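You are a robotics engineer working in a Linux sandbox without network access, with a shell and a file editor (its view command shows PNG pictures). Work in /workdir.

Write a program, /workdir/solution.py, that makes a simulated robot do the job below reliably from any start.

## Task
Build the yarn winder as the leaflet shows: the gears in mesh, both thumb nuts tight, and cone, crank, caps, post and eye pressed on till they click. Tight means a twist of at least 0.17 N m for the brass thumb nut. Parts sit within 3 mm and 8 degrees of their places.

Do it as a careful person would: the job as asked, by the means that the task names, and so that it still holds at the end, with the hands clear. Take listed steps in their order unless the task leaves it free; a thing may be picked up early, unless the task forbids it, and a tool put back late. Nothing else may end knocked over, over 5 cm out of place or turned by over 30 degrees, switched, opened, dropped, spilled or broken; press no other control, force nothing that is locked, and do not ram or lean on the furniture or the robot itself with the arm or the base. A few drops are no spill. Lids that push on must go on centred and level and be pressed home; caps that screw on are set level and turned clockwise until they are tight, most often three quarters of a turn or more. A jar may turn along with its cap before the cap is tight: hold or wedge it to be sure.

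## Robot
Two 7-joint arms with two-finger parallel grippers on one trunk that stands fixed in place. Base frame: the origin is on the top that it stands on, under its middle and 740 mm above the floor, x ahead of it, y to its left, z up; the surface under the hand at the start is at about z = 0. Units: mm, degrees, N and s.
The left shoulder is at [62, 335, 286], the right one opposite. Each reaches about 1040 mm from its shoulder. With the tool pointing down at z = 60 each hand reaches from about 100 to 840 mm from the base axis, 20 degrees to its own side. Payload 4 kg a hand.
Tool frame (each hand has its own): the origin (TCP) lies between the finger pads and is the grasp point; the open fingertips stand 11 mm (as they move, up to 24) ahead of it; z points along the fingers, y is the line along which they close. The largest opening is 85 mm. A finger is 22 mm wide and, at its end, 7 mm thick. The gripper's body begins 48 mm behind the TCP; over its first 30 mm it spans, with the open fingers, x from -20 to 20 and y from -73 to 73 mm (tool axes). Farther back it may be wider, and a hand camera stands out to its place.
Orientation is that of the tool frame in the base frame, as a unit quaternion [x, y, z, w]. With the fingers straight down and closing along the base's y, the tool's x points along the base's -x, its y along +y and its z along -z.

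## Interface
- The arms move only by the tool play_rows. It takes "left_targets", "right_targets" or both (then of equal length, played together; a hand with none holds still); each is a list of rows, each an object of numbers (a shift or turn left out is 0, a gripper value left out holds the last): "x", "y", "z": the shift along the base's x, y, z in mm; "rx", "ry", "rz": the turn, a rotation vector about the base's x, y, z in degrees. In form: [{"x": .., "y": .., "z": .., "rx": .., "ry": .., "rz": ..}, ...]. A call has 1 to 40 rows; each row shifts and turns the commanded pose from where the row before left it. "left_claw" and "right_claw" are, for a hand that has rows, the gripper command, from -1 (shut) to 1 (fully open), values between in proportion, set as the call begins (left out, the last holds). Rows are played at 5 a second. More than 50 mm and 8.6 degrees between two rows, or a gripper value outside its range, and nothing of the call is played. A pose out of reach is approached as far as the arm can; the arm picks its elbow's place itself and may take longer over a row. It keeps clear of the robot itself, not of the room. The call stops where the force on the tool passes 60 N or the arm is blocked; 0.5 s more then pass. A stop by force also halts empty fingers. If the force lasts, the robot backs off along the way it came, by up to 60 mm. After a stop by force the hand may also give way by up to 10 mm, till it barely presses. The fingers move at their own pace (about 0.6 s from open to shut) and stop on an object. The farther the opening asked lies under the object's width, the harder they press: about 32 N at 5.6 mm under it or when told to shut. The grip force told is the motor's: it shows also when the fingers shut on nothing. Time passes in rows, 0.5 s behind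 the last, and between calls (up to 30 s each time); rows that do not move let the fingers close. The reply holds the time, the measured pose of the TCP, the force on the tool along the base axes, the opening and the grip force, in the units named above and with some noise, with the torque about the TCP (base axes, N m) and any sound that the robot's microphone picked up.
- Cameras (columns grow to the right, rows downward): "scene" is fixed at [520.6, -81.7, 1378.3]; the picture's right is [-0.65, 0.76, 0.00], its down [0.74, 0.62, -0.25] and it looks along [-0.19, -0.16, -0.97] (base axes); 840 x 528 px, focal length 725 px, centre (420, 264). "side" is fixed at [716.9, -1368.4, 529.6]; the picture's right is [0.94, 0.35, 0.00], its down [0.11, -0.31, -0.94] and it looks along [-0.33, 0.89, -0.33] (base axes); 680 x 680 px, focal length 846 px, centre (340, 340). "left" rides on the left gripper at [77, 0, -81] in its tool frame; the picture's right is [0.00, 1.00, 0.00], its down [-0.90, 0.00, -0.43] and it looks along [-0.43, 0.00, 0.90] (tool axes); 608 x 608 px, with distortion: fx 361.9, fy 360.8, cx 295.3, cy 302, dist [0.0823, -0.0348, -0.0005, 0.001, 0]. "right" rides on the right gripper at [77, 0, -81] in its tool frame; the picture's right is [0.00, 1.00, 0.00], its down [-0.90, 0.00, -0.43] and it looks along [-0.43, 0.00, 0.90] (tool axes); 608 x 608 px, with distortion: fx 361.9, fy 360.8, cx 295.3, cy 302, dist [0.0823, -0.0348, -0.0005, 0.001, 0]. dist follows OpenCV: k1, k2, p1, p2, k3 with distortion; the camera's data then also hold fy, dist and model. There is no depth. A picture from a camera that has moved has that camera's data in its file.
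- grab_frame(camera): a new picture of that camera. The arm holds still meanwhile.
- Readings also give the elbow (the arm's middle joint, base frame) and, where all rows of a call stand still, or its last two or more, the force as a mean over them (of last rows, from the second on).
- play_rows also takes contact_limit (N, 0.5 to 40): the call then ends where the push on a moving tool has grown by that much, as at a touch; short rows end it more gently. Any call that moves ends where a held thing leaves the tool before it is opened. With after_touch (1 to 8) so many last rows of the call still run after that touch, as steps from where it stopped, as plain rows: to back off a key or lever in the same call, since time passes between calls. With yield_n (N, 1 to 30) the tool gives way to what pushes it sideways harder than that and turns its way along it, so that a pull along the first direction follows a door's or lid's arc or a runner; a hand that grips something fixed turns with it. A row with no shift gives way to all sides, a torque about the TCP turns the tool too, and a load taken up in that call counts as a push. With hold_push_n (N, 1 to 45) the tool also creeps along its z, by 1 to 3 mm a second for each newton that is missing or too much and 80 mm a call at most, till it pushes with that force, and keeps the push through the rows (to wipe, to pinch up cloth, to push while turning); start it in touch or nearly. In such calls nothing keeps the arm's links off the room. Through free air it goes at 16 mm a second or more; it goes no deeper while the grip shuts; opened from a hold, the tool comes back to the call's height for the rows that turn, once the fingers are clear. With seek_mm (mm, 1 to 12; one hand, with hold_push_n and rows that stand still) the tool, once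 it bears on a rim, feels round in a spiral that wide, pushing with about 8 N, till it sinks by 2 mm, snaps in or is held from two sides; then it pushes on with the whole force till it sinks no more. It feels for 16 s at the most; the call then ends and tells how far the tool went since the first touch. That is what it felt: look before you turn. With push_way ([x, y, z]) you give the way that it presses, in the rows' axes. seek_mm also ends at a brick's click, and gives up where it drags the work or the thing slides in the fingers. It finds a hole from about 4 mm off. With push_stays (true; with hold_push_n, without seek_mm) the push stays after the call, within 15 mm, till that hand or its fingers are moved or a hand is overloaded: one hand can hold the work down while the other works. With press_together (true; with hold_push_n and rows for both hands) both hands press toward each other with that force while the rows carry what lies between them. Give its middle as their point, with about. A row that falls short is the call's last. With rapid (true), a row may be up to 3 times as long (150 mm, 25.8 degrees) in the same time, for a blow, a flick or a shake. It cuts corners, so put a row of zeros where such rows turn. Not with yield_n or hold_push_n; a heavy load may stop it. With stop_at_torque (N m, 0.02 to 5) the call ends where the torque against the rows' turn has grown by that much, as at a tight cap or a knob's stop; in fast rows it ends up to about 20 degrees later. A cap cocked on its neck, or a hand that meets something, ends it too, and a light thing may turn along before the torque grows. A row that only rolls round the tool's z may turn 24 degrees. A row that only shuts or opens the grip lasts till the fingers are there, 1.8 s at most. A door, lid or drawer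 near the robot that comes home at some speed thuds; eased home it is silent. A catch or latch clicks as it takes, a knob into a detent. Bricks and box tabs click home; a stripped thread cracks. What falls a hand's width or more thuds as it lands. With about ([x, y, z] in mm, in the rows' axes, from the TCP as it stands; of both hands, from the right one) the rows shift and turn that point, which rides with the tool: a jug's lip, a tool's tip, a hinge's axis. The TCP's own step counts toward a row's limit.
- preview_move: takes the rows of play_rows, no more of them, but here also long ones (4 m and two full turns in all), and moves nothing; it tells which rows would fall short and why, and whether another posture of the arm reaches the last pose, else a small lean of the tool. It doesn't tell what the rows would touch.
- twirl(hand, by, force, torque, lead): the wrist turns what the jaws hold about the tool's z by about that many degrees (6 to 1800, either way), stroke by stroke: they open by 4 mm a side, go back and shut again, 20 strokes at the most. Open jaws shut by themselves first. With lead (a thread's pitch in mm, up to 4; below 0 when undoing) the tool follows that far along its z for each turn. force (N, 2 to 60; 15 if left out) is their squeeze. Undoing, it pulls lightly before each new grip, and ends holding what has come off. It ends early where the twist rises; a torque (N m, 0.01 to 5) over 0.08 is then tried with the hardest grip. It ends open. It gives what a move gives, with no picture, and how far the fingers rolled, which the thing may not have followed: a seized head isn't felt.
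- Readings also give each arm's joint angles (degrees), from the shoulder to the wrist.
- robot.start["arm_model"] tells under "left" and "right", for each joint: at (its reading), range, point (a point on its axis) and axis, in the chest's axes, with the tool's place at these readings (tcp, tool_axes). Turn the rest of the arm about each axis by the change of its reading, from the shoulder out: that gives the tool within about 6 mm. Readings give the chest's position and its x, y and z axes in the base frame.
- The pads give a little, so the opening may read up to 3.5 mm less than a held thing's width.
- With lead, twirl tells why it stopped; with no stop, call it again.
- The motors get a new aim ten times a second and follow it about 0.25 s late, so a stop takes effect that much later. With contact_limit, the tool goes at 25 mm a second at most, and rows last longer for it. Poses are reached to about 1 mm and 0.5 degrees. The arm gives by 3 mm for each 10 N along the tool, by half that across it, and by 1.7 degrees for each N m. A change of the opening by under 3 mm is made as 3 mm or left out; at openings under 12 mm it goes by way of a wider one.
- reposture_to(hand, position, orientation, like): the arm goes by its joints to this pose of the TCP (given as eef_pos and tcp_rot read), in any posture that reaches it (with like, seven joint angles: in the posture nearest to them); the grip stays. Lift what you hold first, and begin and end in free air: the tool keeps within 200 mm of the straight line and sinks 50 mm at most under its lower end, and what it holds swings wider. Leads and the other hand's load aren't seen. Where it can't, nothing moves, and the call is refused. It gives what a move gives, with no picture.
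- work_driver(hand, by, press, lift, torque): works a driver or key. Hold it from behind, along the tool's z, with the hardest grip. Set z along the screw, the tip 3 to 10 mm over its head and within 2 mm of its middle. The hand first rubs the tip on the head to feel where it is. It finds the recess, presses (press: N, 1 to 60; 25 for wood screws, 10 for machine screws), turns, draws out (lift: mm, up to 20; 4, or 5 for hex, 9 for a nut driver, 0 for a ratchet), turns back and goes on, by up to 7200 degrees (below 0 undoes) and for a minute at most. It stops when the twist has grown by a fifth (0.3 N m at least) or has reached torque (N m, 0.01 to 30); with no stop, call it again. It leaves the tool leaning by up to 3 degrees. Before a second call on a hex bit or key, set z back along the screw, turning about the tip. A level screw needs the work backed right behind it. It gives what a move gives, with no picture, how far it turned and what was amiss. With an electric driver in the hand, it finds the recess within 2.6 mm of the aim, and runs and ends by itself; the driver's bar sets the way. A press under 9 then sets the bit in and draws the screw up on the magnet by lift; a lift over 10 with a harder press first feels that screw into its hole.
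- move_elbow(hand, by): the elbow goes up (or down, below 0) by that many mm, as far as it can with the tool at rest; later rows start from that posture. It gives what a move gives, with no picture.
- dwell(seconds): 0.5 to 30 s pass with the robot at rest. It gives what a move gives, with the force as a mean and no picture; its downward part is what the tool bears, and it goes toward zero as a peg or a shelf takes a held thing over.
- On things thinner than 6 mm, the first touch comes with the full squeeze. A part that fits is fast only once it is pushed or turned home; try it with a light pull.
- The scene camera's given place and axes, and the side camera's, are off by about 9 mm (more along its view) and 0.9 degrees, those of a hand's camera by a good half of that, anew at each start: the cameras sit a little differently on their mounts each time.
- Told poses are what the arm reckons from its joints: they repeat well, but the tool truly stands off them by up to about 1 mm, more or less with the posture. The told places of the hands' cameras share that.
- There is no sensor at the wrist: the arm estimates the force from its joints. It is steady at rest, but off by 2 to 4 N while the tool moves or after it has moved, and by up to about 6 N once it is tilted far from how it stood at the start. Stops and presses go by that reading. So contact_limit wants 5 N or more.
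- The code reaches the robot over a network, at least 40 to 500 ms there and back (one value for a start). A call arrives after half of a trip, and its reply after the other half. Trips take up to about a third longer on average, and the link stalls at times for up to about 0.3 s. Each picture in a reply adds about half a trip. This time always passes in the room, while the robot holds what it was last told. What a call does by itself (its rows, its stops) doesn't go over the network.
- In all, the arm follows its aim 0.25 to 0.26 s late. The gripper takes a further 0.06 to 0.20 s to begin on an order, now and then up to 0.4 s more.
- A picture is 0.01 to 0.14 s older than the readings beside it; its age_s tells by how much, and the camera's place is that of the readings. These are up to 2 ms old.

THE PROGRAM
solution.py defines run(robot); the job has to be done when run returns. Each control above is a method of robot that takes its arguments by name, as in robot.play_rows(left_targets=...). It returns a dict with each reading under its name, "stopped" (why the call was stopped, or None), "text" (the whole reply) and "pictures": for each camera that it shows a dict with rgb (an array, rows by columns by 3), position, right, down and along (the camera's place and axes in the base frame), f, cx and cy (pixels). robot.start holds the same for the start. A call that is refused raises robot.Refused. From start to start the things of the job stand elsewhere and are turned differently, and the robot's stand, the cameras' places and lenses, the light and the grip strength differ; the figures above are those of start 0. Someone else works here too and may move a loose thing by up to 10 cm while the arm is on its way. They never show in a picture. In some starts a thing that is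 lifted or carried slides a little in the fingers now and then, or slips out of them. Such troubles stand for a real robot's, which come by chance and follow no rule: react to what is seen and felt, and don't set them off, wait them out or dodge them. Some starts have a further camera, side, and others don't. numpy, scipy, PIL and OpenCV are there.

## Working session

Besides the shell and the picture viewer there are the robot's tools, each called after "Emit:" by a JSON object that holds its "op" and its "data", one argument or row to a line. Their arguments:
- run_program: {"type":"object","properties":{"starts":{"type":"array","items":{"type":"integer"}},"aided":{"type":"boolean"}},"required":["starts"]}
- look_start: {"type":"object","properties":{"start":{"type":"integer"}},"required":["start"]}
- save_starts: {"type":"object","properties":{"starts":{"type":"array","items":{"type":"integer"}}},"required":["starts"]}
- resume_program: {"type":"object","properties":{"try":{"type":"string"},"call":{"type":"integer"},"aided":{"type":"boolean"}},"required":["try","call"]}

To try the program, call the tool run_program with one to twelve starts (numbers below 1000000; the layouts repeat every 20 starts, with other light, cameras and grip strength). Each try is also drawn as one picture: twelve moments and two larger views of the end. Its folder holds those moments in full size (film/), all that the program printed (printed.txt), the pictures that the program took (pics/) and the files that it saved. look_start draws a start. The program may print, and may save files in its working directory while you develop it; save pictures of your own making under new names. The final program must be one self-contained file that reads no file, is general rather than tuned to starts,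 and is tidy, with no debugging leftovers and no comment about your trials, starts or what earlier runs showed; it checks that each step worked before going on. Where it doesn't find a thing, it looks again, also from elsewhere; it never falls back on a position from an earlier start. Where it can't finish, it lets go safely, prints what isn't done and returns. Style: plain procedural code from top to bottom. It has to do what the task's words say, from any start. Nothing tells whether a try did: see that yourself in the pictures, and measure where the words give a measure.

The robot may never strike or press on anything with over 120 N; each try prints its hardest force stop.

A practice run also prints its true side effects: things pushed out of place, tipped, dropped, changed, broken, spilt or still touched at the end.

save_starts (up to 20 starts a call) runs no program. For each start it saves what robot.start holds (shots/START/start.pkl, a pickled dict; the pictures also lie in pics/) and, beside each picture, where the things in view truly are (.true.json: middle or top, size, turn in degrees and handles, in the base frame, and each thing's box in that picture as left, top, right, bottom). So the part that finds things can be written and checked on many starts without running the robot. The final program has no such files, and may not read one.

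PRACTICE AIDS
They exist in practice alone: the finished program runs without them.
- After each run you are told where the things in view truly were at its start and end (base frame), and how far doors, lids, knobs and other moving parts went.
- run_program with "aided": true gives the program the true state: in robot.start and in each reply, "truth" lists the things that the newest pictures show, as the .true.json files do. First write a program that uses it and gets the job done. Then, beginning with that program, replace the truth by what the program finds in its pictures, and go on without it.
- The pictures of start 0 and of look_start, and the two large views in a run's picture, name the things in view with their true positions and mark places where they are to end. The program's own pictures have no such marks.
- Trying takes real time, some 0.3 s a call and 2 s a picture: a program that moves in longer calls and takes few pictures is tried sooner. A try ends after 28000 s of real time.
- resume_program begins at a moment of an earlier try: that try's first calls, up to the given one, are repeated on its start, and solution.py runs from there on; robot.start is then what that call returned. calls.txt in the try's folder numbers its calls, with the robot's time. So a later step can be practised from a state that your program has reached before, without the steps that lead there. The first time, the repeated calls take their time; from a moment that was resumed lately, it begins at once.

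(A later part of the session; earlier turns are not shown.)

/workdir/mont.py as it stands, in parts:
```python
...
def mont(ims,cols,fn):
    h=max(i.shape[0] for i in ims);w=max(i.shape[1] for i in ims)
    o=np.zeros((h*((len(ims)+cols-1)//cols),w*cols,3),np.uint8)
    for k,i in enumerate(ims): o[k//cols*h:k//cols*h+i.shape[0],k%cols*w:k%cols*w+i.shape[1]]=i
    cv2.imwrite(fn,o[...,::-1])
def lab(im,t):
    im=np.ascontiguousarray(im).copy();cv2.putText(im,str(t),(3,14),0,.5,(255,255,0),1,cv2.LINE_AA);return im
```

```bash
cd /workdir; cat dev/shapes_dev.py; cat dev/x0.py; cat mont.py 2>/dev/null || cat dev/mont.py; cat solution.py
```

```text
def teeth(n,r0,r1,w0,w1,z0,z1,ph=0):
    o=np.array([[r0-1,-w0],[r0+.55*(r1-r0),-w0*.9],[r1,-w1],[r1,w1],[r0+.55*(r1-r0),w0*.9],[r0-1,w0]])
    return [apply(pose(w=(0,0,ph+360*k/n)),prism(o,z0,z1)) for k in range(n)]
def ringm(r,z,x=0,y=0): return lathe((r,z),at=(x,y,0),n=24)
def square(a,z0,z1,c,d,at=(0,0,0)): return loft((rect(a,a),z0),(rect(a,a),z1-c),(rect(a-d,a-d),z1),at=at)
F={};P0={}
def reg(name,**k):
    def d(f): F[name]=f;P0[name]=k;return f
    return d
@reg('base',a=110,b=40,c=9,h=12,x0=-62,x1=-32,x2=8,x3=51,x4=93,rp=3.6,hp=40,rs=2.6,hs=66,px=-96,py=23,pa=4.5,ph=24)
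def _(p): return [prism(rect(p['a'],p['b'],p['c']),0,p['h'])]+[lathe((p['rp'],p['h']),(p['rp'],p['hp']-1),(p['rp']-.7,p['hp']),at=(p[f'x{i}'],0,0),n=20) for i in(1,2,3)]+[lathe((p['rs'],p['h']),(p['rs'],p['hs']-.7),(p['rs']-.5,p['hs']),at=(p[f'x{i}'],0,0),n=20) for i in(0,4)]+[square(p['pa'],p['h'],p['ph'],1,.7,at=(p['px'],p['py'],0))],[]
@reg('plate',a=90,b=16,c=6,h=8,x0=-77.5,x1=-47.5,x2=-7.5,x3=35.5,x4=77.5,r=10.5,r0=3.6)
def _(p): return [prism(rect(p['a'],p['b'],p['c']),0,p['h'])],[ringm(p['r0'] if i in(0,4) else p['r'],p['h'],p[f'x{i}']) for i in range(5)]
@reg('grip',r=10,h=24,ri=4.2)
def _(p): return [lathe((p['r'],0),(p['r'],p['h']))],[ringm(p['ri'],p['h'])]
@reg('spacer',r=8,h=32,ri=3.5)
def _(p): return [lathe((p['r'],0),(p['r'],p['h']))],[ringm(p['ri'],p['h'])]
@reg('nut',r=12.5,h=14,ri=3.3)
def _(p): return [lathe((p['r'],0),(p['r'],p['h']))],[ringm(p['ri'],p['h'])]
@reg('bush',r=6.3,h=27,ri=4.2,rf=10,hf=2.5)
def _(p): return [lathe((p['rf'],0),(p['rf'],p['hf'])),lathe((p['r'],p['hf']),(p['r'],p['h']))],[ringm(p['ri'],p['h'])]
@reg('endcap',r=8,h=13,h1=10,r1=5)
def _(p): return [lathe((p['r'],0),(p['r'],p['h1']),(p['r1'],p['h']))],[]
@reg('gcap',r=13,h=13,h1=10,r1=8)
def _(p): return [lathe((p['r'],0),(p['r'],p['h1']),(p['r1'],p['h']))],[]
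@reg('platter',r=28,h=10,rs=11,hs=27,r1=10)
def _(p): return [lathe((p['r'],0),(p['r'],p['h']),n=48),lathe((p['rs'],p['h']),(p['rs'],p['hs']-2),(p['r1'],p['hs']))],[]
@reg('pinion',r0=11,r1=17.5,w0=1.9,w1=.5,h=10,rs=9.5,hs=53,a=5.5,ht=65,d=1.5)
def _(p): return [lathe((p['r0'],0),(p['r0'],p['h'])),lathe((p['rs'],p['h']),(p['rs'],p['hs'])),square(p['a'],p['hs'],p['ht'],2.5,p['d'])]+teeth(NT['pinion'],p['r0'],p['r1'],p['w0'],p['w1'],0,p['h']),[]
@reg('gear',r0=23.5,r1=29.5,w0=2,w1=.6,h=10,rs=9.5,hs=53,a=5.5,ht=65,d=1.5)
def _(p): return [lathe((p['r0'],0),(p['r0'],p['h'])),lathe((p['rs'],p['h']),(p['rs'],p['hs'])),square(p['a'],p['hs'],p['ht'],2.5,p['d'])]+teeth(NT['gear'],p['r0'],p['r1'],p['w0'],p['w1'],0,p['h']),[]
@reg('double',r0=20.5,r1=26.5,w0=2,w1=.6,h=10,q0=11,q1=17.5,h2=21,rs=9.5,ht=37,rt=8)
def _(p): return [lathe((p['r0'],0),(p['r0'],p['h'])),lathe((p['q0'],p['h']),(p['q0'],p['h2'])),lathe((p['rs'],p['h2']),(p['rs'],p['ht']-2),(p['rt'],p['ht']))]+teeth(NT['double'],p['r0'],p['r1'],p['w0'],p['w1'],0,p['h'])+teeth(NT['d2'],p['q0'],p['q1'],p['w0'],p['w1'],p['h'],p['h2']),[]
@reg('post',a=9,c=2.5,h=18,b=6,bc=2,h1=100,s=3.5,ht=108)
def _(p): return [prism(rect(p['a'],p['a'],p['c']),0,p['h']),prism(rect(p['b'],p['b'],p['bc']),p['h'],p['h1']),square(p['s'],p['h1'],p['ht'],1.5,.8)],[]
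@reg('cone',r=21,r1=13.5,h=70,rp=4.5,ht=78)
def _(p): return [lathe((p['r'],0),(p['r1'],p['h']),n=40),lathe((p['rp'],p['h']),(p['rp'],p['ht']-1.5),(p['rp']-1,p['ht']),n=20)],[]
@reg('crank',x0=-13,xa=-6,b0=8,b=13,xb=39,b1=9,b2=5,x1=43,h=13,px=34,rp=3.5,ht=45,s=6)
def _(p):
    o=np.array([[p['x1'],-p['b2']],[p['x1'],p['b2']],[p['xb'],p['b1']],[p['xa'],p['b']],[p['x0'],p['b0']],[p['x0'],-p['b0']],[p['xa'],-p['b']],[p['xb'],-p['b1']]])
    return [prism(o,0,p['h']),lathe((p['rp'],p['h']),(p['rp'],p['ht']-1.5),(p['rp']-1,p['ht']),at=(p['px'],0,0),n=20)],[loft((rect(p['s'],p['s']),p['h'])),loft((rect(p['s'],p['s'])[::-1],0))]
@reg('eye',a=7,h=14,r=7.5,ri=4,zc=20,t=2.5,s=4)
def _(p):
    T=pose((0,0,p['zc']),(0,90,0))
    return [prism(rect(p['a'],p['a']),0,p['h']),apply(T,lathe((p['r'],-p['t']),(p['r'],p['t']),n=24))],[apply(T,ringm(p['ri'],p['t'])),apply(T,ringm(p['ri'],-p['t'])[:,::-1]),loft((rect(p['s'],p['s'])[::-1],0))]
NT=dict(pinion=10,gear=18,double=16,d2=10)
def score(m,T,views):
    s=[]
    for v in views:
        k,uv,t=visible(m,T,v)
        if len(k)>5:
            n,off,w=edges(v,uv,t,2);s.append(w*np.exp(-off**2/1.5))
    return np.concatenate(s).mean() if s else 0
@reg('nut',r=12.5,h=14,ri=3.1,h0=4,r0=7)
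def _(p): return [lathe((p['r0'],0),(p['r0'],p['h0'])),lathe((p['r'],p['h0']),(p['r'],p['h']))],[ringm(p['ri'],p['h'])]
@reg('gcap',r=13.7,h=14,h1=11.5,r1=7)
def _(p): return [lathe((p['r'],0),(p['r'],p['h1']),(p['r1'],p['h']))],[]
@reg('pinion',r0=11,r1=17.5,w0=1.9,w1=.5,h=10,rs=10,hs=54,a=6,ht=65,d=1.3)
def _(p): return [lathe((p['r0'],0),(p['r0'],p['h'])),lathe((p['rs'],p['h']),(p['rs'],p['hs'])),square(p['a'],p['hs'],p['ht'],2.5,p['d'])]+teeth(10,p['r0'],p['r1'],p['w0'],p['w1'],0,p['h'],18),[]
@reg('gear',r0=23.5,r1=29.5,w0=2,w1=.6,h0=11,h=21,rs=10,hs=54,a=6,ht=65,d=1.3)
def _(p): return [lathe((p['r0'],p['h0']),(p['r0'],p['h'])),lathe((p['rs'],0),(p['rs'],p['hs'])),square(p['a'],p['hs'],p['ht'],2.5,p['d'])]+teeth(18,p['r0'],p['r1'],p['w0'],p['w1'],p['h0'],p['h'],GP),[]
GP=0
@reg('double',r0=20.5,r1=26.5,w0=1.7,w1=.6,h=10,q0=11,q1=17.5,h2=21,rs=10,ht=37,rt=8.6)
def _(p): return [lathe((p['r0'],0),(p['r0'],p['h'])),lathe((p['q0'],p['h']),(p['q0'],p['h2'])),lathe((p['rs'],p['h2']),(p['rs'],p['ht']-2),(p['rt'],p['ht']))]+teeth(16,p['r0'],p['r1'],p['w0'],p['w1'],0,p['h'])+teeth(10,p['q0'],p['q1'],p['w0'],p['w1'],p['h'],p['h2'],18),[]
P0['post'].update(a=10,h=18.5,b=7,h1=92,s=4,ht=102)

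P0['eye'].update(r=8,zc=22.5,ri=4,s=4.3)
import numpy as np, time, pickle
from scipy.spatial.transform import Rotation as Rot
D=Rot.from_quat([0,1,0,0])
def ori(yaw,tilt=0):
    return Rot.from_euler('z',yaw,degrees=True)*Rot.from_euler('y',-tilt,degrees=True)*D
class X:
    def __init__(s,robot):
        s.robot=robot;s.r=robot.start;s.shots=[];load_arms(s.r);s.verbose=0
    def pose(s,h): return np.array(s.r[h+'_eef_pos']),Rot.from_quat(s.r[h+'_tcp_rot'])
    def rows(s,h,p,R,step=40,astep=8):
        p0,R0=s.pose(h)
        d=np.array(p)-p0; w=(R*R0.inv()).as_rotvec(degrees=True)
        n=int(max(np.linalg.norm(d)/step,np.linalg.norm(w)/astep,0))+1
        return [dict(zip(('x','y','z','rx','ry','rz'),map(float,np.r_[d,w]/n)))]*n
    def go(s,h,p,R,claw=None,step=40,still=0,**k):
        kw={h+'_targets':s.rows(h,p,R,step)+[{}]*still}
        if claw is not None: kw[h+'_claw']=claw
        r=s.robot.play_rows(**kw,**k);s.r=r
        e=np.array(r[h+'_eef_pos'])-p
        if s.verbose or r['stopped'] or np.abs(e).max()>3: print(h,np.round(p,1),'err',np.round(e,1),round((Rot.from_quat(r[h+'_tcp_rot'])*R.inv()).magnitude()*57.3,2),r['stopped'],r[h+'_joint angles'],r[h+'_ft_force'],r[h+'_gripper_width'])
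        return r
    def to(s,h,p,R):
        p=np.array(p,float)
        Q=postures(h,p,R.as_matrix());Q=Q[margin(h,Q)>3]
        if not len(Q): return None
        pv=s.robot.preview_move(**{h+'_targets':s.rows(h,p,R)})
        if 'short' in pv['text']:
            if 'no clear' in pv['text']: print('PV',pv['text']);return None
            q=Q[np.argmax(np.minimum(margin(h,Q),40)+forward(h,Q)[0][:,3,2]*.2-np.abs(Q[:,[0,2,4]]).sum(1)*.1)]
            p0,R0=s.pose(h);s.go(h,[p0[0],p0[1],max(p0[2],230)],R0)
            try: s.r=s.robot.reposture_to(hand=h,position=[float(p[0]),float(p[1]),float(max(p[2],230))],orientation=list(map(float,R.as_quat())),like=list(map(float,q)))
            except s.robot.Refused as e: print('refused',e);return None
        return s.go(h,p,R)
    def shot(s,h,tag=''):
        g=s.robot.grab_frame(camera=h);r=s.r
        pic=dict(g['pictures'][h]);pic['tag']=tag;pic['hand']=h
        if h in('left','right'): pic['p']=r[h+'_eef_pos'];pic['q']=r[h+'_tcp_rot'];pic['w']=r[h+'_gripper_width']
        s.shots.append(pic);return pic
    def view(s,h,tgt,yaw,tilt,dist,up=20,tag=''):
        R=ori(yaw,tilt)
        cam=R.apply([77,0,-81]);al=R.apply([-.43,0,.9]);dn=R.apply([-.9,0,-.43])
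        if s.to(h,np.array(tgt)-(al*dist-dn*up)-cam,R) is None: return print('skip',tag,yaw,tilt)
        s.r=s.robot.dwell(seconds=.5)
        return s.shot(h,tag)
    def up(s,h,z=170):
        p,R=s.pose(h)
        if p[2]<z: s.go(h,[p[0],p[1],z],R)
    def save(s): pickle.dump(s.shots,open('shots.pkl','wb'))
import pickle,sys,cv2,numpy as np
def mont(ims,cols,fn):
    h=max(i.shape[0] for i in ims);w=max(i.shape[1] for i in ims)
    o=np.zeros((h*((len(ims)+cols-1)//cols),w*cols,3),np.uint8)
    for k,i in enumerate(ims): o[k//cols*h:k//cols*h+i.shape[0],k%cols*w:k%cols*w+i.shape[1]]=i
    cv2.imwrite(fn,o[...,::-1])
def lab(im,t):
    im=np.ascontiguousarray(im).copy();cv2.putText(im,str(t),(3,14),0,.5,(255,255,0),1,cv2.LINE_AA);return im
import numpy as np
from scipy.spatial.transform import Rotation as Rot
ARM={}
def skew(w): return np.array([[0,-w[2],w[1]],[w[2],0,-w[0]],[-w[1],w[0],0]])
def load_arms(start):
    chest=np.array(start['chest position'])
    for h in('left','right'):
        m=start['arm_model'][h]
        a=ARM[h]=dict(at=np.array(m['at']),limit=np.array(m['range']),point=np.array(m['point'])+chest,axis=np.array(m['axis']),tcp=np.array(m['tcp'])+chest,tool=np.array(m['tool_axes']).T)
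        a['axis']/=np.linalg.norm(a['axis'],axis=1)[:,None]
        P,A,R=forward(h,np.zeros((1,7)))
        a['sign']=np.sign(np.where(np.arange(7)%2,A[0,:,1],A[0,:,2]));a['tool0']=R[0]
        a['len']=np.diff(P[0,[1,3,5,7],2])
def forward(h,Q):
    a=ARM[h];n=len(Q);R=np.tile(np.eye(3),(n,1,1));t=np.zeros((n,3));P=[];A=[]
    d=np.radians(Q-a['at'])
    for i in range(7):
        P.append(R@a['point'][i]+t);A.append(R@a['axis'][i])
        K=skew(a['axis'][i]);R=R@(np.eye(3)+np.sin(d[:,i,None,None])*K+(1-np.cos(d[:,i,None,None]))*(K@K))
        t=P[-1]-R@a['point'][i]
    P.append(R@a['tcp']+t)
    return np.stack(P,1),np.stack(A,1),R@a['tool']
def unit(v): return v/np.maximum(np.linalg.norm(v,axis=-1,keepdims=True),1e-9)
def zyz(M,flip):
    e=np.degrees(np.stack([np.arctan2(M[:,1,2],M[:,0,2]),np.arccos(np.clip(M[:,2,2],-1,1)),np.arctan2(M[:,2,1],-M[:,2,0])],1))
    return e*[1,-1,1]+[180,0,180] if flip else e
def polish(h,Q,p,R,n=4):
    for k in range(n+1):
        P,A,F=forward(h,Q)
        e=np.concatenate([p-P[:,7],300*Rot.from_matrix(R@F.transpose(0,2,1)).as_rotvec()],1)
        if k==n: break
        J=np.concatenate([np.cross(A,P[:,7:]-P[:,:7]),300*A],2)
        Q=Q+np.degrees(J@np.linalg.solve(J.transpose(0,2,1)@J+100*np.eye(6),e[...,None]))[...,0]
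    return Q,np.linalg.norm(e,axis=1)
def postures(h,p,R):
    a=ARM[h];l1,l2,l3=a['len'];S=a['point'][0]*[1,1,0]+[0,0,a['point'][1,2]]
    v=p-R[:,2]*l3-S;d=np.linalg.norm(v)
    if not 235<d<l1+l2-3: return np.zeros((0,7))
    u=v/d;up=unit(np.array([0,0,1.])-u*u[2]);side=np.cross(u,up)
    c=(l1*l1-l2*l2+d*d)/(2*d);f=np.radians([1,-20,20,-40,40,-60,60])[:,None]
    E=c*u+np.sqrt(l1*l1-c*c)*(np.cos(f)*up+np.sin(f)*side)
    y=unit(np.cross(E,v-E));U=np.stack([np.cross(y,unit(E)),y,unit(E)],2)
    F=np.stack([np.cross(y,unit(v-E)),y,unit(v-E)],2)
    bend=np.degrees(np.arccos(np.sum(unit(E)*unit(v-E),1)))[:,None]
    Wr=F.transpose(0,2,1)@R@a['tool0'].T
    Q=np.vstack([np.hstack([zyz(U,i),bend,zyz(Wr,j)]) for i in(0,1) for j in(0,1)])*a['sign']
    Q,e=polish(h,Q,p,R);Q=(Q+180)%360-180
    return Q[(e<2)&(margin(h,Q)>0)]
def margin(h,Q):
    L=ARM[h]['limit'];return np.minimum(Q-L[:,0],L[:,1]-Q).min(-1)
import numpy as np, time, pickle
from scipy.spatial.transform import Rotation as Rot
D=Rot.from_quat([0,1,0,0])
def ori(yaw,tilt=0):
    return Rot.from_euler('z',yaw,degrees=True)*Rot.from_euler('y',-tilt,degrees=True)*D
class X:
    def __init__(s,robot):
        s.robot=robot;s.r=robot.start;s.shots=[];load_arms(s.r);s.verbose=0
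    def pose(s,h): return np.array(s.r[h+'_eef_pos']),Rot.from_quat(s.r[h+'_tcp_rot'])
    def rows(s,h,p,R,step=40,astep=8):
        p0,R0=s.pose(h)
        d=np.array(p)-p0; w=(R*R0.inv()).as_rotvec(degrees=True)
        n=int(max(np.linalg.norm(d)/step,np.linalg.norm(w)/astep,0))+1
        return [dict(zip(('x','y','z','rx','ry','rz'),map(float,np.r_[d,w]/n)))]*n
    def go(s,h,p,R,claw=None,step=40,still=0,**k):
        kw={h+'_targets':s.rows(h,p,R,step)+[{}]*still}
        if claw is not None: kw[h+'_claw']=claw
        r=s.robot.play_rows(**kw,**k);s.r=r
        e=np.array(r[h+'_eef_pos'])-p
        if s.verbose or r['stopped'] or np.abs(e).max()>3: print(h,np.round(p,1),'err',np.round(e,1),round((Rot.from_quat(r[h+'_tcp_rot'])*R.inv()).magnitude()*57.3,2),r['stopped'],r[h+'_joint angles'],r[h+'_ft_force'],r[h+'_gripper_width'])
        return r
    def to(s,h,p,R):
        p=np.array(p,float)
        Q=postures(h,p,R.as_matrix());Q=Q[margin(h,Q)>3]
        if not len(Q): return None
        pv=s.robot.preview_move(**{h+'_targets':s.rows(h,p,R)})
        if 'short' in pv['text']:
            if 'no clear' in pv['text']: print('PV',pv['text']);return None
            q=Q[np.argmax(np.minimum(margin(h,Q),40)+forward(h,Q)[0][:,3,2]*.2-np.abs(Q[:,[0,2,4]]).sum(1)*.1)]
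            p0,R0=s.pose(h);s.go(h,[p0[0],p0[1],max(p0[2],230)],R0)
            try: s.r=s.robot.reposture_to(hand=h,position=[float(p[0]),float(p[1]),float(max(p[2],230))],orientation=list(map(float,R.as_quat())),like=list(map(float,q)))
            except s.robot.Refused as e: print('refused',e);return None
        return s.go(h,p,R)
    def shot(s,h,tag=''):
        g=s.robot.grab_frame(camera=h);r=s.r
        pic=dict(g['pictures'][h]);pic['tag']=tag;pic['hand']=h
        if h in('left','right'): pic['p']=r[h+'_eef_pos'];pic['q']=r[h+'_tcp_rot'];pic['w']=r[h+'_gripper_width']
        s.shots.append(pic);return pic
    def view(s,h,tgt,yaw,tilt,dist,up=20,tag=''):
        R=ori(yaw,tilt)
        cam=R.apply([77,0,-81]);al=R.apply([-.43,0,.9]);dn=R.apply([-.9,0,-.43])
        if s.to(h,np.array(tgt)-(al*dist-dn*up)-cam,R) is None: return print('skip',tag,yaw,tilt)
        s.r=s.robot.dwell(seconds=.5)
        return s.shot(h,tag)
    def up(s,h,z=170):
        p,R=s.pose(h)
        if p[2]<z: s.go(h,[p[0],p[1],z],R)
    def save(s): pickle.dump(s.shots,open('shots.pkl','wb'))
def run(robot):
    x=X(robot);h='right'
    def pr(t,r):
        x.r=r;print(t,r['time'],r[h+'_eef_pos'],r[h+'_ft_force'],r[h+'_torque'],r[h+'_gripper_width'],r[h+'_grip_force'],r['stopped'],[k for k in r if k not in K])
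    K=set(robot.start)
    x.go('left',[400,300,330],D)
    x.to(h,[300,-250,200],ori(-90))
    pr('move',x.go(h,[290,-230,60],ori(-90)))
    for i in range(3): pr('still',robot.play_rows(right_targets=[{}]))
    for d in ({'x':.3},{'x':.3},{'x':.3},{'x':-.3},{'x':-.3},{'y':.5},{'y':-.5},{'y':-1}): pr(d,robot.play_rows(right_targets=[d,{},{}]))
    for c in (1,0,-.5,-1):
        pr('claw',robot.play_rows(right_targets=[{}]*4,right_claw=c))
        r=robot.play_rows(right_targets=[{'z':-4}]*15,contact_limit=6);pr('touch',r)
        if c==0: print(r['text'])
        pr('dwell',robot.dwell(seconds=.5))
        for i in range(3): pr('down1',robot.play_rows(right_targets=[{'z':-1},{},{}]))
        pr('up',robot.play_rows(right_targets=[{'z':30}]))
    # push the base sideways at its right end
    x.go(h,[310,-200,32],ori(-90))
    for i in range(4):
        r=robot.play_rows(right_targets=[{'x':3}]*(8 if i==0 else 1),contact_limit=8);pr('push',r)
    x.go(h,[300,-200,32],ori(-90));x.up(h,200)
    x.view(h,[370,-104,20],-90,0,260,tag='base')
    x.to(h,[300,-500,150],ori(-90));x.shot('side');x.to(h,[300,-500,150],ori(-175));x.shot('side')
    pr('claw',robot.play_rows(right_targets=[{}]*4,right_claw=1));x.shot('side');x.to(h,[300,-500,150],ori(-90));x.shot('side')
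    x.save()
```

View /workdir/start0/pics/000_scene.png

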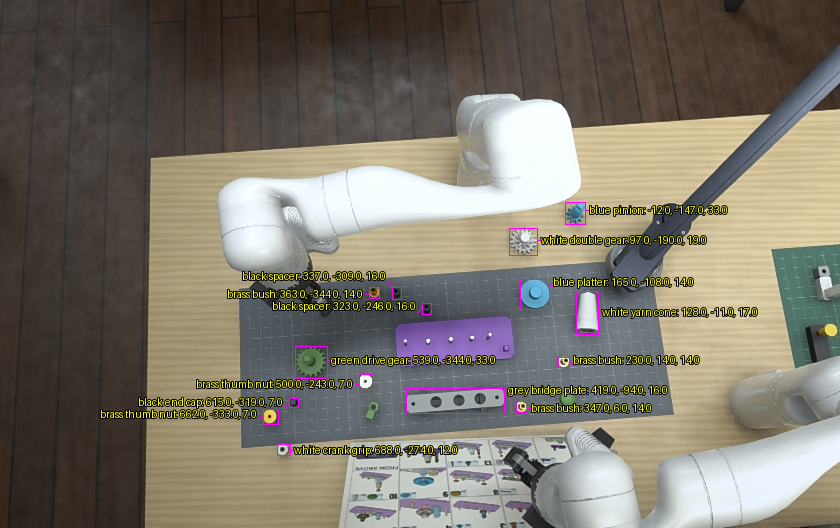

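View /workdir/start0/pics/000_side.png

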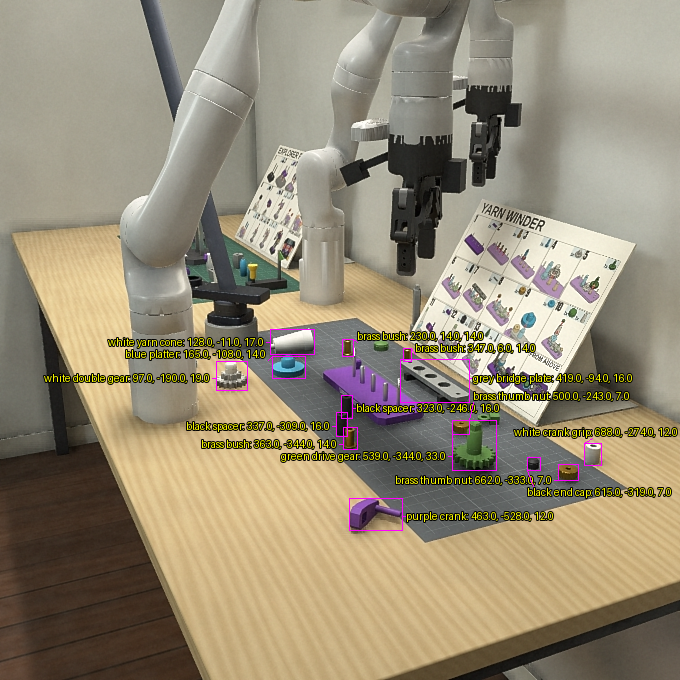

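```bash
cd /workdir; ls v | head -100; ls runs runs/006_start3 shots/3 shots/3/pics; cat shots/3/pics/*scene*.true.json | head -60; cat t9.py t10.py | head -120
```

```text
a.png
b.png
c.png
leaf0.png
leaf1.png
leaf2.png
scene_0.png
scene_12.png
scene_16.png
scene_4.png
scene_8.png
side_0.png
side_12.png
side_16.png
side_4.png
side_8.png
top0.png
top1.png
runs:
002_start3
003_start3
004_start3
005_start3
006_start3
007_start3

runs/006_start3:
calls.txt
film
film.png
pics
printed.txt
shots.pkl
solution.py

shots/3:
pics
start.pkl

shots/3/pics:
000_left.json
000_left.png
000_left.true.json
000_right.json
000_right.png
000_right.true.json
000_scene.json
000_scene.png
000_scene.true.json
000_side.json
000_side.png
000_side.true.json
{"time_s": 0.0, "things": [{"name": "brass bush", "centre": [447.0, 6.0, 14.0], "size": [20.0, 20.0, 27.0], "yaw": 105.0, "tilt": 0, "foot_top_z": [0.0, 27.0], "box": [361, 145, 372, 159]}, {"name": "brass bush", "centre": [332.0, 182.0, 14.0], "size": [20.0, 20.0, 27.0], "yaw": 28.0, "tilt": 0, "foot_top_z": [0.0, 27.0], "box": [263, 204, 275, 217]}, {"name": "brass bush", "centre": [222.0, 84.0, 14.0], "size": [20.0, 20.0, 27.0], "yaw": -12.0, "tilt": 0, "foot_top_z": [0.0, 27.0], "box": [315, 263, 326, 276]}, {"name": "blue pinion", "centre": [464.0, 102.0, 33.0], "size": [34.0, 35.0, 65.0], "yaw": 129.0, "tilt": 0, "foot_top_z": [0.0, 65.0], "box": [306, 127, 325, 154]}, {"name": "white double gear", "centre": [157.0, 109.0, 19.0], "size": [53.0, 53.0, 37.0], "yaw": 161.0, "tilt": 0, "foot_top_z": [0.0, 37.0], "box": [289, 290, 320, 321]}, {"name": "green drive gear", "centre": [346.0, -354.0, 33.0], "size": [59.0, 58.0, 65.0], "yaw": -4.0, "tilt": 0, "foot_top_z": [0.0, 65.0], "box": [546, 186, 579, 218]}, {"name": "black spacer", "centre":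 [175.0, -10.0, 16.0], "size": [16.0, 16.0, 32.0], "yaw": -176.0, "tilt": 0, "foot_top_z": [0.0, 32.0], "box": [366, 288, 377, 300]}, {"name": "black spacer", "centre": [339.0, -452.0, 16.0], "size": [16.0, 16.0, 32.0], "yaw": -48.0, "tilt": 0, "foot_top_z": [0.0, 32.0], "box": [610, 198, 624, 212]}, {"name": "grey bridge plate", "centre": [486.0, -115.0, 16.0], "size": [180.0, 32.0, 8.0], "yaw": -90.0, "tilt": 0, "foot_top_z": [12.0, 20.0], "box": [382, 122, 479, 140]}, {"name": "white crank grip", "centre": [202.0, -174.0, 12.0], "size": [20.0, 20.0, 24.0], "yaw": -114.0, "tilt": 0, "foot_top_z": [0.0, 24.0], "box": [459, 273, 471, 287]}, {"name": "blue platter", "centre": [410.0, 222.0, 14.0], "size": [56.0, 56.0, 27.0], "yaw": -130.0, "tilt": 0, "foot_top_z": [0.0, 27.0], "box": [234, 156, 266, 186]}, {"name": "brass thumb nut", "centre": [501.0, -447.0, 7.0], "size": [25.0, 25.0, 14.0], "yaw": -179.0, "tilt": 0, "foot_top_z": [0.0, 14.0], "box": [599, 118, 614, 133]}, {"name": "brass thumb nut", "centre": [437.0, -289.0, 7.0], "size": [25.0, 25.0, 14.0], "yaw": 140.0, "tilt": 0, "foot_top_z": [0.0, 14.0], "box": [517, 150, 531, 164]}, {"name": "purple crank", "centre": [600.0, -381.0, 12.0], "size": [56.0, 26.0, 45.0], "yaw": -45.0, "tilt": 90, "foot_top_z": [-5.0, 29.0], "box": [550, 72, 577, 85]}, {"name": "black end cap", "centre": [431.0, -447.0, 7.0], "size": [16.0, 16.0, 13.0], "yaw": 44.0, "tilt": 0, "foot_top_z": [0.0, 13.0], "box": [604, 156, 614, 166]}, {"name": "white yarn cone", "centre": [575.0, 181.0, 17.0], "size": [42.0, 42.0, 78.0], "yaw": -178.0, "tilt": 96, "foot_top_z": [-8.0, 42.0], "box": [264, 64, 286, 109]}]}exec(open('dev/vis0.py').read())
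from mont import *
R=pickle.load(open('runs/007_start3/shots.pkl','rb'))
ims=[]
for r,yaw in zip(R[1:],(-90,-175,-175,-90)):
    if yaw==-175 and len(ims)==2: continue
    T=pose((300,-500,150),(0,0,yaw))@pose(w=(0,180,0))
    ax=1 if yaw==-90 else 0
    a,z=np.meshgrid(np.arange(-130,130,.45),np.arange(-330,50,.45))
    X=np.zeros(a.shape+(3,));X[...,ax]=a;X[...,2]=z
    d=apply(T,X)-r['position'];zz=d@r['along']
    im=cv2.remap(r['rgb'],np.float32(r['cx']+r['f']*(d@r['right'])/zz),np.float32(r['cy']+r['f']*(d@r['down'])/zz),cv2.INTER_CUBIC)
    im=np.uint8(255*(im/255.)**.6)
    for g in range(-120,121,20): cv2.line(im,(int((g+130)/.45),0),(int((g+130)/.45),900),(255,0,0) if g==0 else (0,150,255),1) if g%40==0 else 0;cv2.putText(im,str(g),(int((g+130)/.45)-12,835),0,.4,(255,255,0))
    for g in range(-320,41,40): cv2.line(im,(0,int((g+330)/.45)),(600,int((g+330)/.45)),(255,0,0) if g==0 else (0,150,255),1);cv2.putText(im,str(g),(0,int((g+330)/.45)),0,.4,(255,255,0))
    ims.append(im)
mont(ims,3,'v/a.png')
exec(open('dev/vis0.py').read().replace("&~((uv[:,1]>375)&(np.abs(uv[:,0]-292)>125))",""));exec(open('dev/shapes_dev.py').read())
from mont import *
np.set_printoptions(precision=2,suppress=True,linewidth=150)
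S=[make_view(s) for s in pickle.load(open('runs/006_start3/shots.pkl','rb'))]
S7=[make_view(pickle.load(open('runs/007_start3/shots.pkl','rb'))[0])]
c,T=pickle.load(open('cal3b.pkl','rb'));CAL.update(c)
def tip(w): return np.sqrt(57.5**2-(w/2-5.5)**2)-33
v=S[6];Tt=np.eye(4);Tt[:3,:3]=Rot.from_quat(v['q']).as_matrix();Tt[:3,3]=v['p'];print(inv(Tt)@v['told'])
MOUNT=pose((77,0,-81),(0,-25.5,0))@pose(w=(0,0,90));print(MOUNT)
def fing(w):
    def f(p):
        t=tip(w)+p['dz'];o=[]
        for s in(1,-1):
            q=np.array([[p['a'],t-p['L']],[p['a'],t-p['c']],[p['a']-p['c'],t],[p['c']-p['a'],t],[-p['a'],t-p['c']],[-p['a'],t-p['L']]])
            y=sorted([s*(w/2+p['dy']),s*(w/2+p['th'])])
            o.append(apply(pose(w=(90,0,0)),prism(q,-y[1],-y[0])))
        return o,[]
    return f
par=dict(a=11,L=37.5,c=1,dy=0,th=7,dz=0)
ims=[]
for v in (S[6],S7[0],S[37]):
    m=build(*fing(v['w'])(par));T=v['told']@inv(MOUNT);k,uv,t=visible(m,T,v)
    im=cv2.resize(np.uint8(255*(v['rgb'][340:600]/255.)**.6),None,fx=3,fy=3,interpolation=cv2.INTER_CUBIC)
    for p in uv: cv2.circle(im,(int((p[0]+.5)*3),int((p[1]-340+.5)*3)),1,(255,0,0),-1)
    ims.append(im[50:680] if len(ims)!=1 else im[0:630])
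mont(ims[:2],1,'v/a.png')
```

View /workdir/v/leaf1.png

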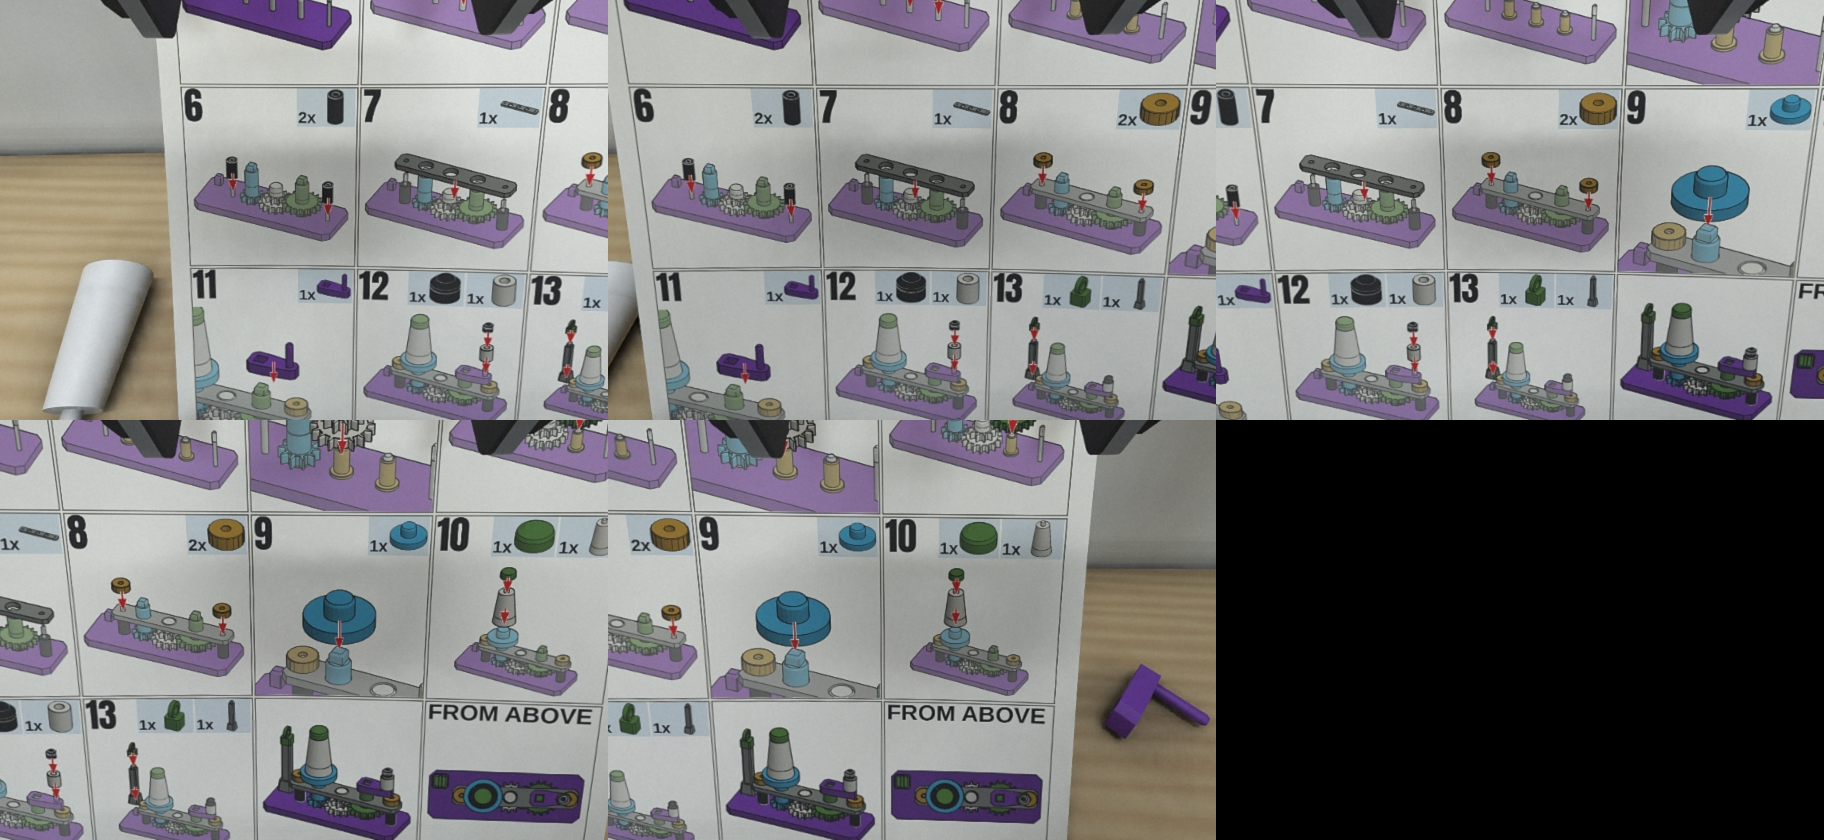

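```bash
cd /workdir; python3 -c "
from mont import *
S=pickle.load(open('runs/006_start3/shots.pkl','rb'))
print([(i,s['tag'],s['hand']) for i,s in enumerate(S)])
mont([lab(S[i]['rgb'],i) for i in (0,2,6,14,22,37)],3,'v/a.png')
print({k:v for k,v in S[0].items() if k!='rgb'})
"
```

```text
[(0, 'base', 'right'), (1, 'base', 'right'), (2, 'base', 'right'), (3, 'base', 'right'), (4, 'base', 'right'), (5, 'base', 'right'), (6, 'base', 'right'), (7, 'base', 'right'), (8, 'base', 'right'), (9, 'base', 'right'), (10, 'base', 'right'), (11, 'pins', 'right'), (12, 'pins', 'right'), (13, 'pins', 'right'), (14, 'pins', 'right'), (15, 'plate', 'right'), (16, 'plate', 'right'), (17, 'plate', 'right'), (18, 'grip', 'right'), (19, 'grip', 'right'), (20, 'eye', 'right'), (21, 'gear', 'right'), (22, 'gear', 'right'), (23, 'nut', 'right'), (24, 'nut', 'right'), (25, 'spacer', 'right'), (26, 'spacer', 'right'), (27, 'endcap', 'right'), (28, 'endcap', 'right'), (29, 'crank', 'right'), (30, 'crank', 'right'), (31, 'crank', 'right'), (32, 'crank', 'right'), (33, 'base', 'left'), (34, 'base', 'left'), (35, 'base', 'left'), (36, 'base', 'left'), (37, 'base', 'left'), (38, 'base', 'left'), (39, 'base', 'left'), (40, 'base', 'left'), (41, 'bush', 'left'), (42, 'bush', 'left'), (43, 'gcap', 'left'), (44, 'gcap', 'left'), (45, 'gcap', 'left'), (46, 'double', 'left'), (47, 'double', 'left'), (48, 'double', 'left'), (49, 'platter', 'left'), (50, 'platter', 'left'), (51, 'pinion', 'left'), (52, 'pinion', 'left'), (53, 'pinion', 'left'), (54, 'post', 'left'), (55, 'post', 'left'), (56, 'post', 'left'), (57, 'cone', 'left'), (58, 'cone', 'left'), (59, 'cone', 'left')]
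{'position': array([ 292. , -113.5,  262.5]), 'right': array([1.e-04, 1.e+00, 3.e-04]), 'down': array([ 9.017e-01, -2.000e-04,  4.324e-01]), 'along': array([ 4.324e-01,  2.000e-04, -9.017e-01]), 'f': 361.9, 'cx': 295.3, 'cy': 302.0, 'fy': 360.8, 'dist': array([ 0.0823, -0.0348, -0.0005,  0.001 ,  0.    ]), 'model': 'radial', 'age_s': 0.029, 'tag': 'base', 'hand': 'right', 'p': [368.7, -113.4, 181.8], 'q': [0.0, 1.0, 0.0, 0.0], 'w': 85.2}
```

View /workdir/v/a.png

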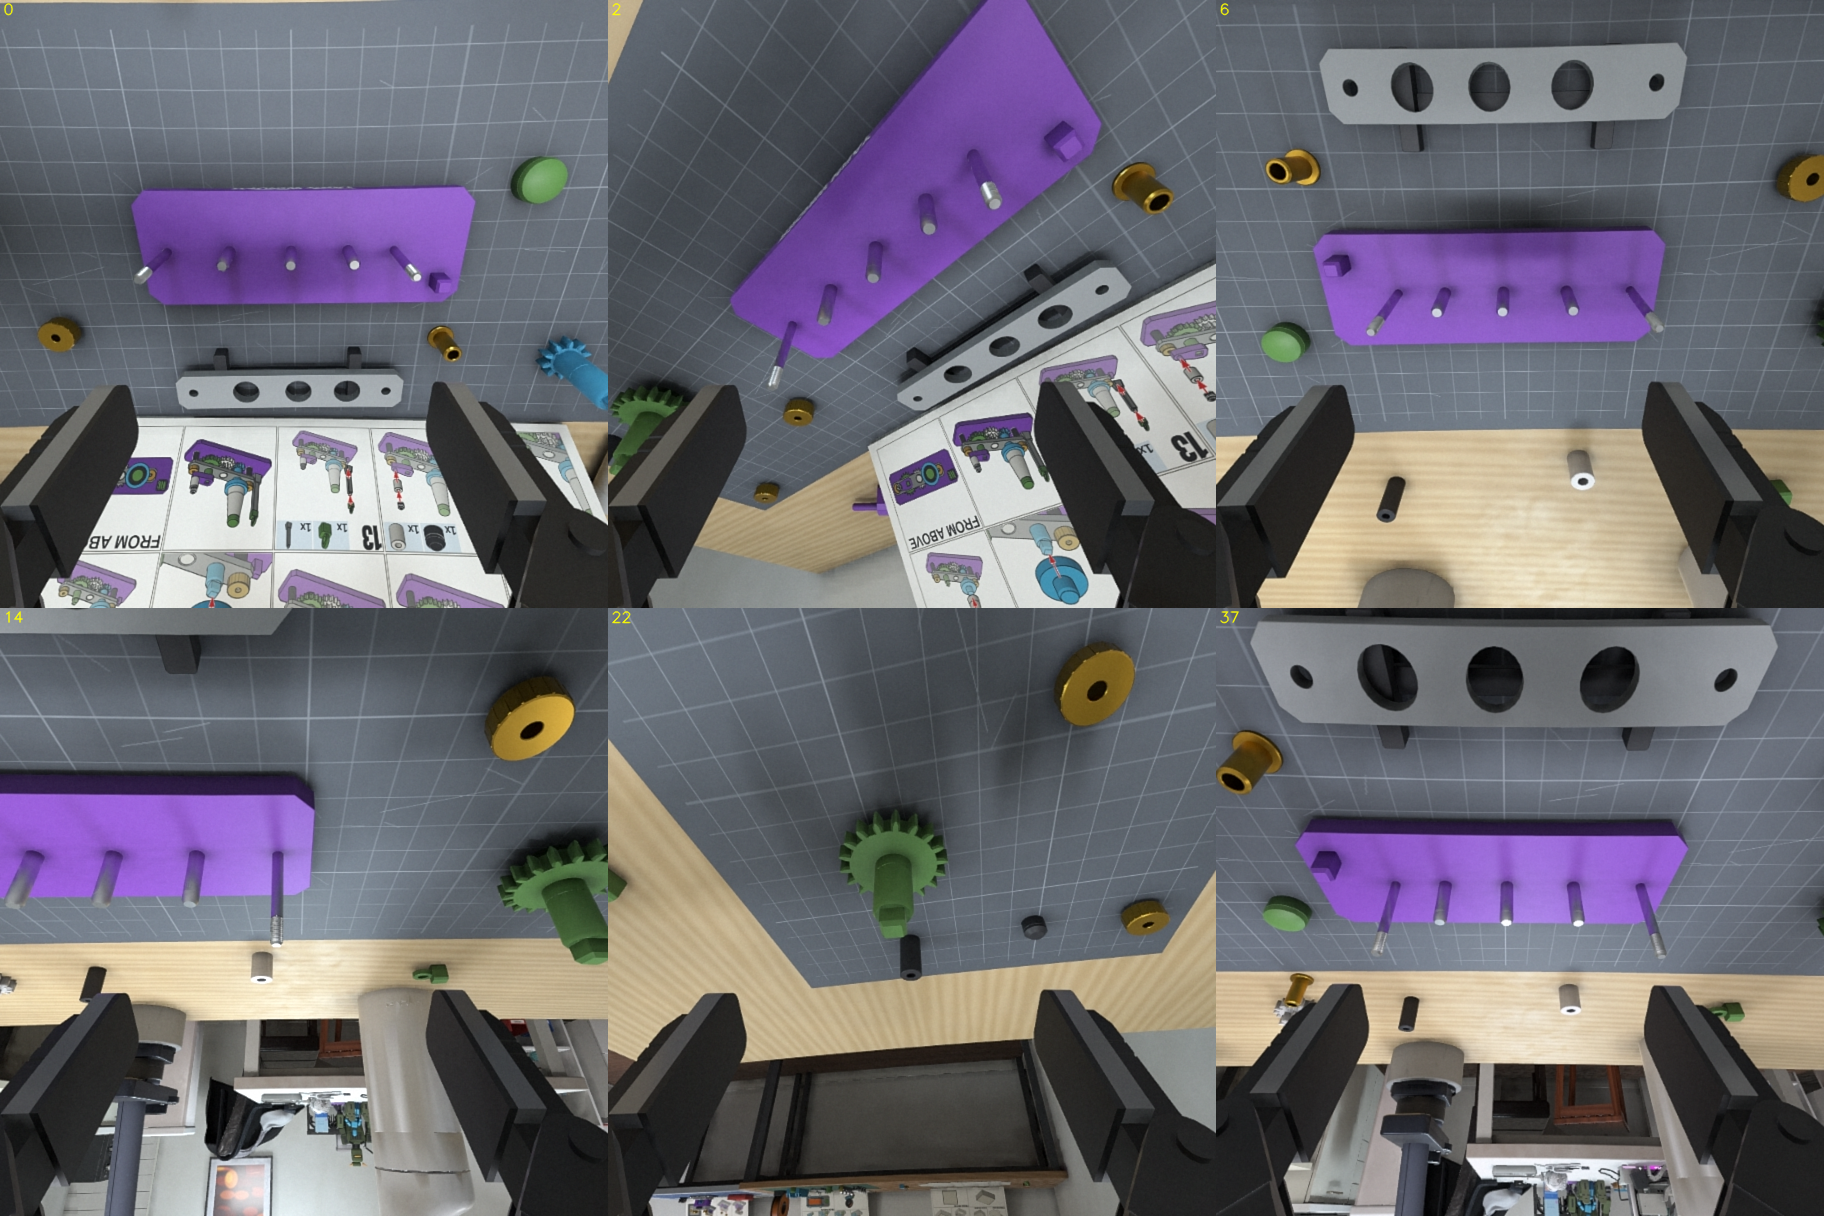

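```bash
cd /workdir; python3 -c "
import pickle,numpy as np
s=pickle.load(open('shots/1/start.pkl','rb'))
print([k for k in s])
for h in ('left','right'): print(s['arm_model'][h]['range'])
print({k:v for k,v in s['pictures']['scene'].items() if k!='rgb'})
for i in range(20):
    s=pickle.load(open(f'shots/{i}/start.pkl','rb'))
    print(i,s['left_eef_pos'],s['left_joint angles'],s['right_eef_pos'],s['right_joint angles'],list(s['pictures']))
from mont import *
mont([lab(cv2.resize(pickle.load(open(f'shots/{i}/start.pkl','rb'))['pictures']['scene']['rgb'],(480,302),interpolation=cv2.INTER_AREA),i) for i in range(20)],4,'v/a.png')
"
```

```text
['stopped', 'text', 'time', 'left_eef_pos', 'left_tcp_rot', 'left_ft_force', 'left_torque', 'left_gripper_width', 'left_grip_force', 'left_joint angles', 'left_elbow', 'right_eef_pos', 'right_tcp_rot', 'right_ft_force', 'right_torque', 'right_gripper_width', 'right_grip_force', 'right_joint angles', 'right_elbow', 'chest position', 'chest axes', 'pictures', 'arm_model']
[[-175.0, 175.0], [-126.0, 126.0], [-175.0, 175.0], [2.0, 145.0], [-175.0, 175.0], [-117.0, 117.0], [-175.0, 175.0]]
[[-175.0, 175.0], [-126.0, 126.0], [-175.0, 175.0], [2.0, 145.0], [-175.0, 175.0], [-117.0, 117.0], [-175.0, 175.0]]
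{'position': array([ 381.7, -309.9, 1422.5]), 'right': array([-0.0625,  0.998 ,  0.    ]), 'down': array([ 0.984 ,  0.0616, -0.1673]), 'along': array([-0.1669, -0.0105, -0.9859]), 'f': 725.3, 'cx': 420.0, 'cy': 264.0, 'age_s': 0.036}
0 [452.9, 79.2, 328.5] [19.1, 23.0, -20.9, 75.1, 8.1, 83.2, 140.7] [463.6, -385.3, 291.8] [43.3, 28.5, 78.6, 93.9, -28.2, 81.1, -141.5] ['scene', 'right', 'left', 'side']
1 [375.1, -28.1, 261.2] [44.1, 25.3, -6.9, 82.6, 3.1, 72.2, 128.8] [210.0, -781.5, 291.1] [-47.8, 26.1, 38.1, 80.3, -16.1, 79.0, -94.0] ['scene', 'right', 'left', 'side']
2 [375.5, 20.4, 268.2] [41.0, 20.4, -4.6, 88.8, 1.7, 70.9, 134.1] [555.6, -478.8, 258.5] [10.7, 36.2, 50.4, 75.6, -27.4, 80.5, -141.5] ['scene', 'right', 'left', 'side']
3 [433.4, 153.7, 288.6] [-2.5, 19.6, -38.1, 90.7, 12.4, 74.0, 142.6] [459.1, -290.9, 243.6] [-42.9, 43.4, -85.9, 98.0, 43.9, 81.4, 130.3] ['scene', 'right', 'left', 'side']
4 [535.9, 91.1, 295.4] [12.2, 34.4, -27.9, 64.7, 15.5, 84.3, 142.5] [504.3, -373.4, 264.5] [33.3, 28.9, 60.8, 90.1, -25.7, 76.2, -149.2] ['scene', 'right', 'left', 'side']
5 [453.9, -76.4, 340.1] [50.0, 36.8, 10.1, 48.4, -6.0, 95.1, 137.5] [411.9, -508.4, 322.7] [-0.4, 12.6, 33.8, 91.0, -7.2, 78.5, -145.0] ['scene', 'right', 'left', 'side']
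6 [444.1, 120.2, 246.0] [2.1, 25.7, -38.9, 91.5, 16.9, 68.9, 135.6] [469.9, -274.4, 281.3] [-39.1, 38.8, -82.3, 91.1, 38.7, 84.4, 134.3] ['scene', 'right', 'left', 'side']
7 [543.2, -12.6, 322.0] [35.1, 41.7, -0.3, 42.6, 0.2, 95.7, 144.7] [477.5, -505.0, 327.5] [8.8, 23.6, 49.0, 79.9, -17.6, 84.4, -140.5] ['scene', 'right', 'left', 'side']
8 [355.1, 122.8, 348.7] [13.4, 8.2, -25.1, 90.8, 3.5, 81.8, 141.3] [497.8, -219.5, 291.1] [-22.8, 32.9, -62.6, 82.8, 29.2, 81.7, 139.7] ['scene', 'right', 'left', 'side']
9 [543.0, -11.4, 292.9] [31.9, 41.6, -8.3, 48.6, 5.5, 90.1, 141.9] [423.3, -462.3, 251.0] [22.1, 19.0, 56.1, 102.4, -17.0, 67.7, -140.8] ['scene', 'right', 'left', 'side']
10 [378.4, 391.1, 313.0] [106.0, -43.7, 67.8, 104.1, 40.0, 94.4, 138.2] [375.8, 2.2, 322.6] [46.8, 20.6, 0.8, 78.1, -0.3, 81.4, 134.0] ['scene', 'right', 'left', 'side']
11 [375.3, -26.1, 265.0] [40.6, 25.3, -11.9, 82.3, 5.3, 72.9, 127.1] [411.0, -630.2, 271.6] [-35.0, 22.5, 8.5, 84.9, -3.4, 72.8, -136.2] ['scene', 'right', 'left', 'side']
12 [458.8, 33.4, 257.9] [35.5, 27.8, -1.6, 78.9, 0.8, 73.3, 142.8] [419.1, -399.1, 257.2] [47.8, 27.6, 85.2, 105.5, -28.7, 74.1, -134.6] ['scene', 'right', 'left', 'side']
13 [457.2, 49.9, 276.5] [22.7, 27.1, -19.8, 78.5, 9.2, 76.0, 137.2] [419.3, -345.7, 335.6] [116.5, -37.7, 77.3, 95.4, 36.7, 93.3, 140.3] ['scene', 'right', 'left', 'side']
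14 [375.7, -23.5, 275.5] [33.0, 26.0, -23.6, 81.0, 10.5, 75.1, 122.8] [477.0, -582.3, 278.8] [-10.8, 27.4, 33.0, 79.4, -14.8, 77.5, -135.9] ['scene', 'right', 'left', 'side']
15 [541.0, -49.8, 287.9] [34.7, 45.8, -10.4, 41.6, 7.5, 93.1, 138.4] [425.3, -420.9, 320.5] [31.1, 12.8, 56.9, 94.9, -11.0, 78.2, -152.6] ['scene', 'right', 'left', 'side']
16 [365.2, 91.2, 339.6] [24.7, 11.4, -16.4, 88.2, 3.3, 80.8, 138.7] [469.0, -273.9, 258.0] [-30.2, 26.3, -55.4, 94.3, 22.6, 71.4, 150.2] ['scene', 'right', 'left', 'side']
17 [480.8, 461.9, 299.2] [6.9, 20.4, 35.1, 86.0, -11.9, 77.3, -150.9] [459.2, -25.6, 245.3] [32.3, 29.3, -8.0, 79.3, 4.2, 71.6, 139.4] ['scene', 'right', 'left', 'side']
18 [450.9, 90.7, 274.7] [15.1, 24.1, -24.3, 84.4, 10.0, 73.7, 139.7] [462.8, -285.6, 312.8] [-41.8, 34.9, -82.2, 88.1, 34.6, 87.1, 139.1] ['scene', 'right', 'left', 'side']
19 [543.1, -7.2, 295.3] [27.9, 42.0, -17.4, 48.6, 11.6, 90.7, 139.1] [468.2, -475.7, 324.4] [14.9, 21.1, 50.7, 84.0, -16.3, 82.6, -143.8] ['scene', 'right', 'left', 'side']
```

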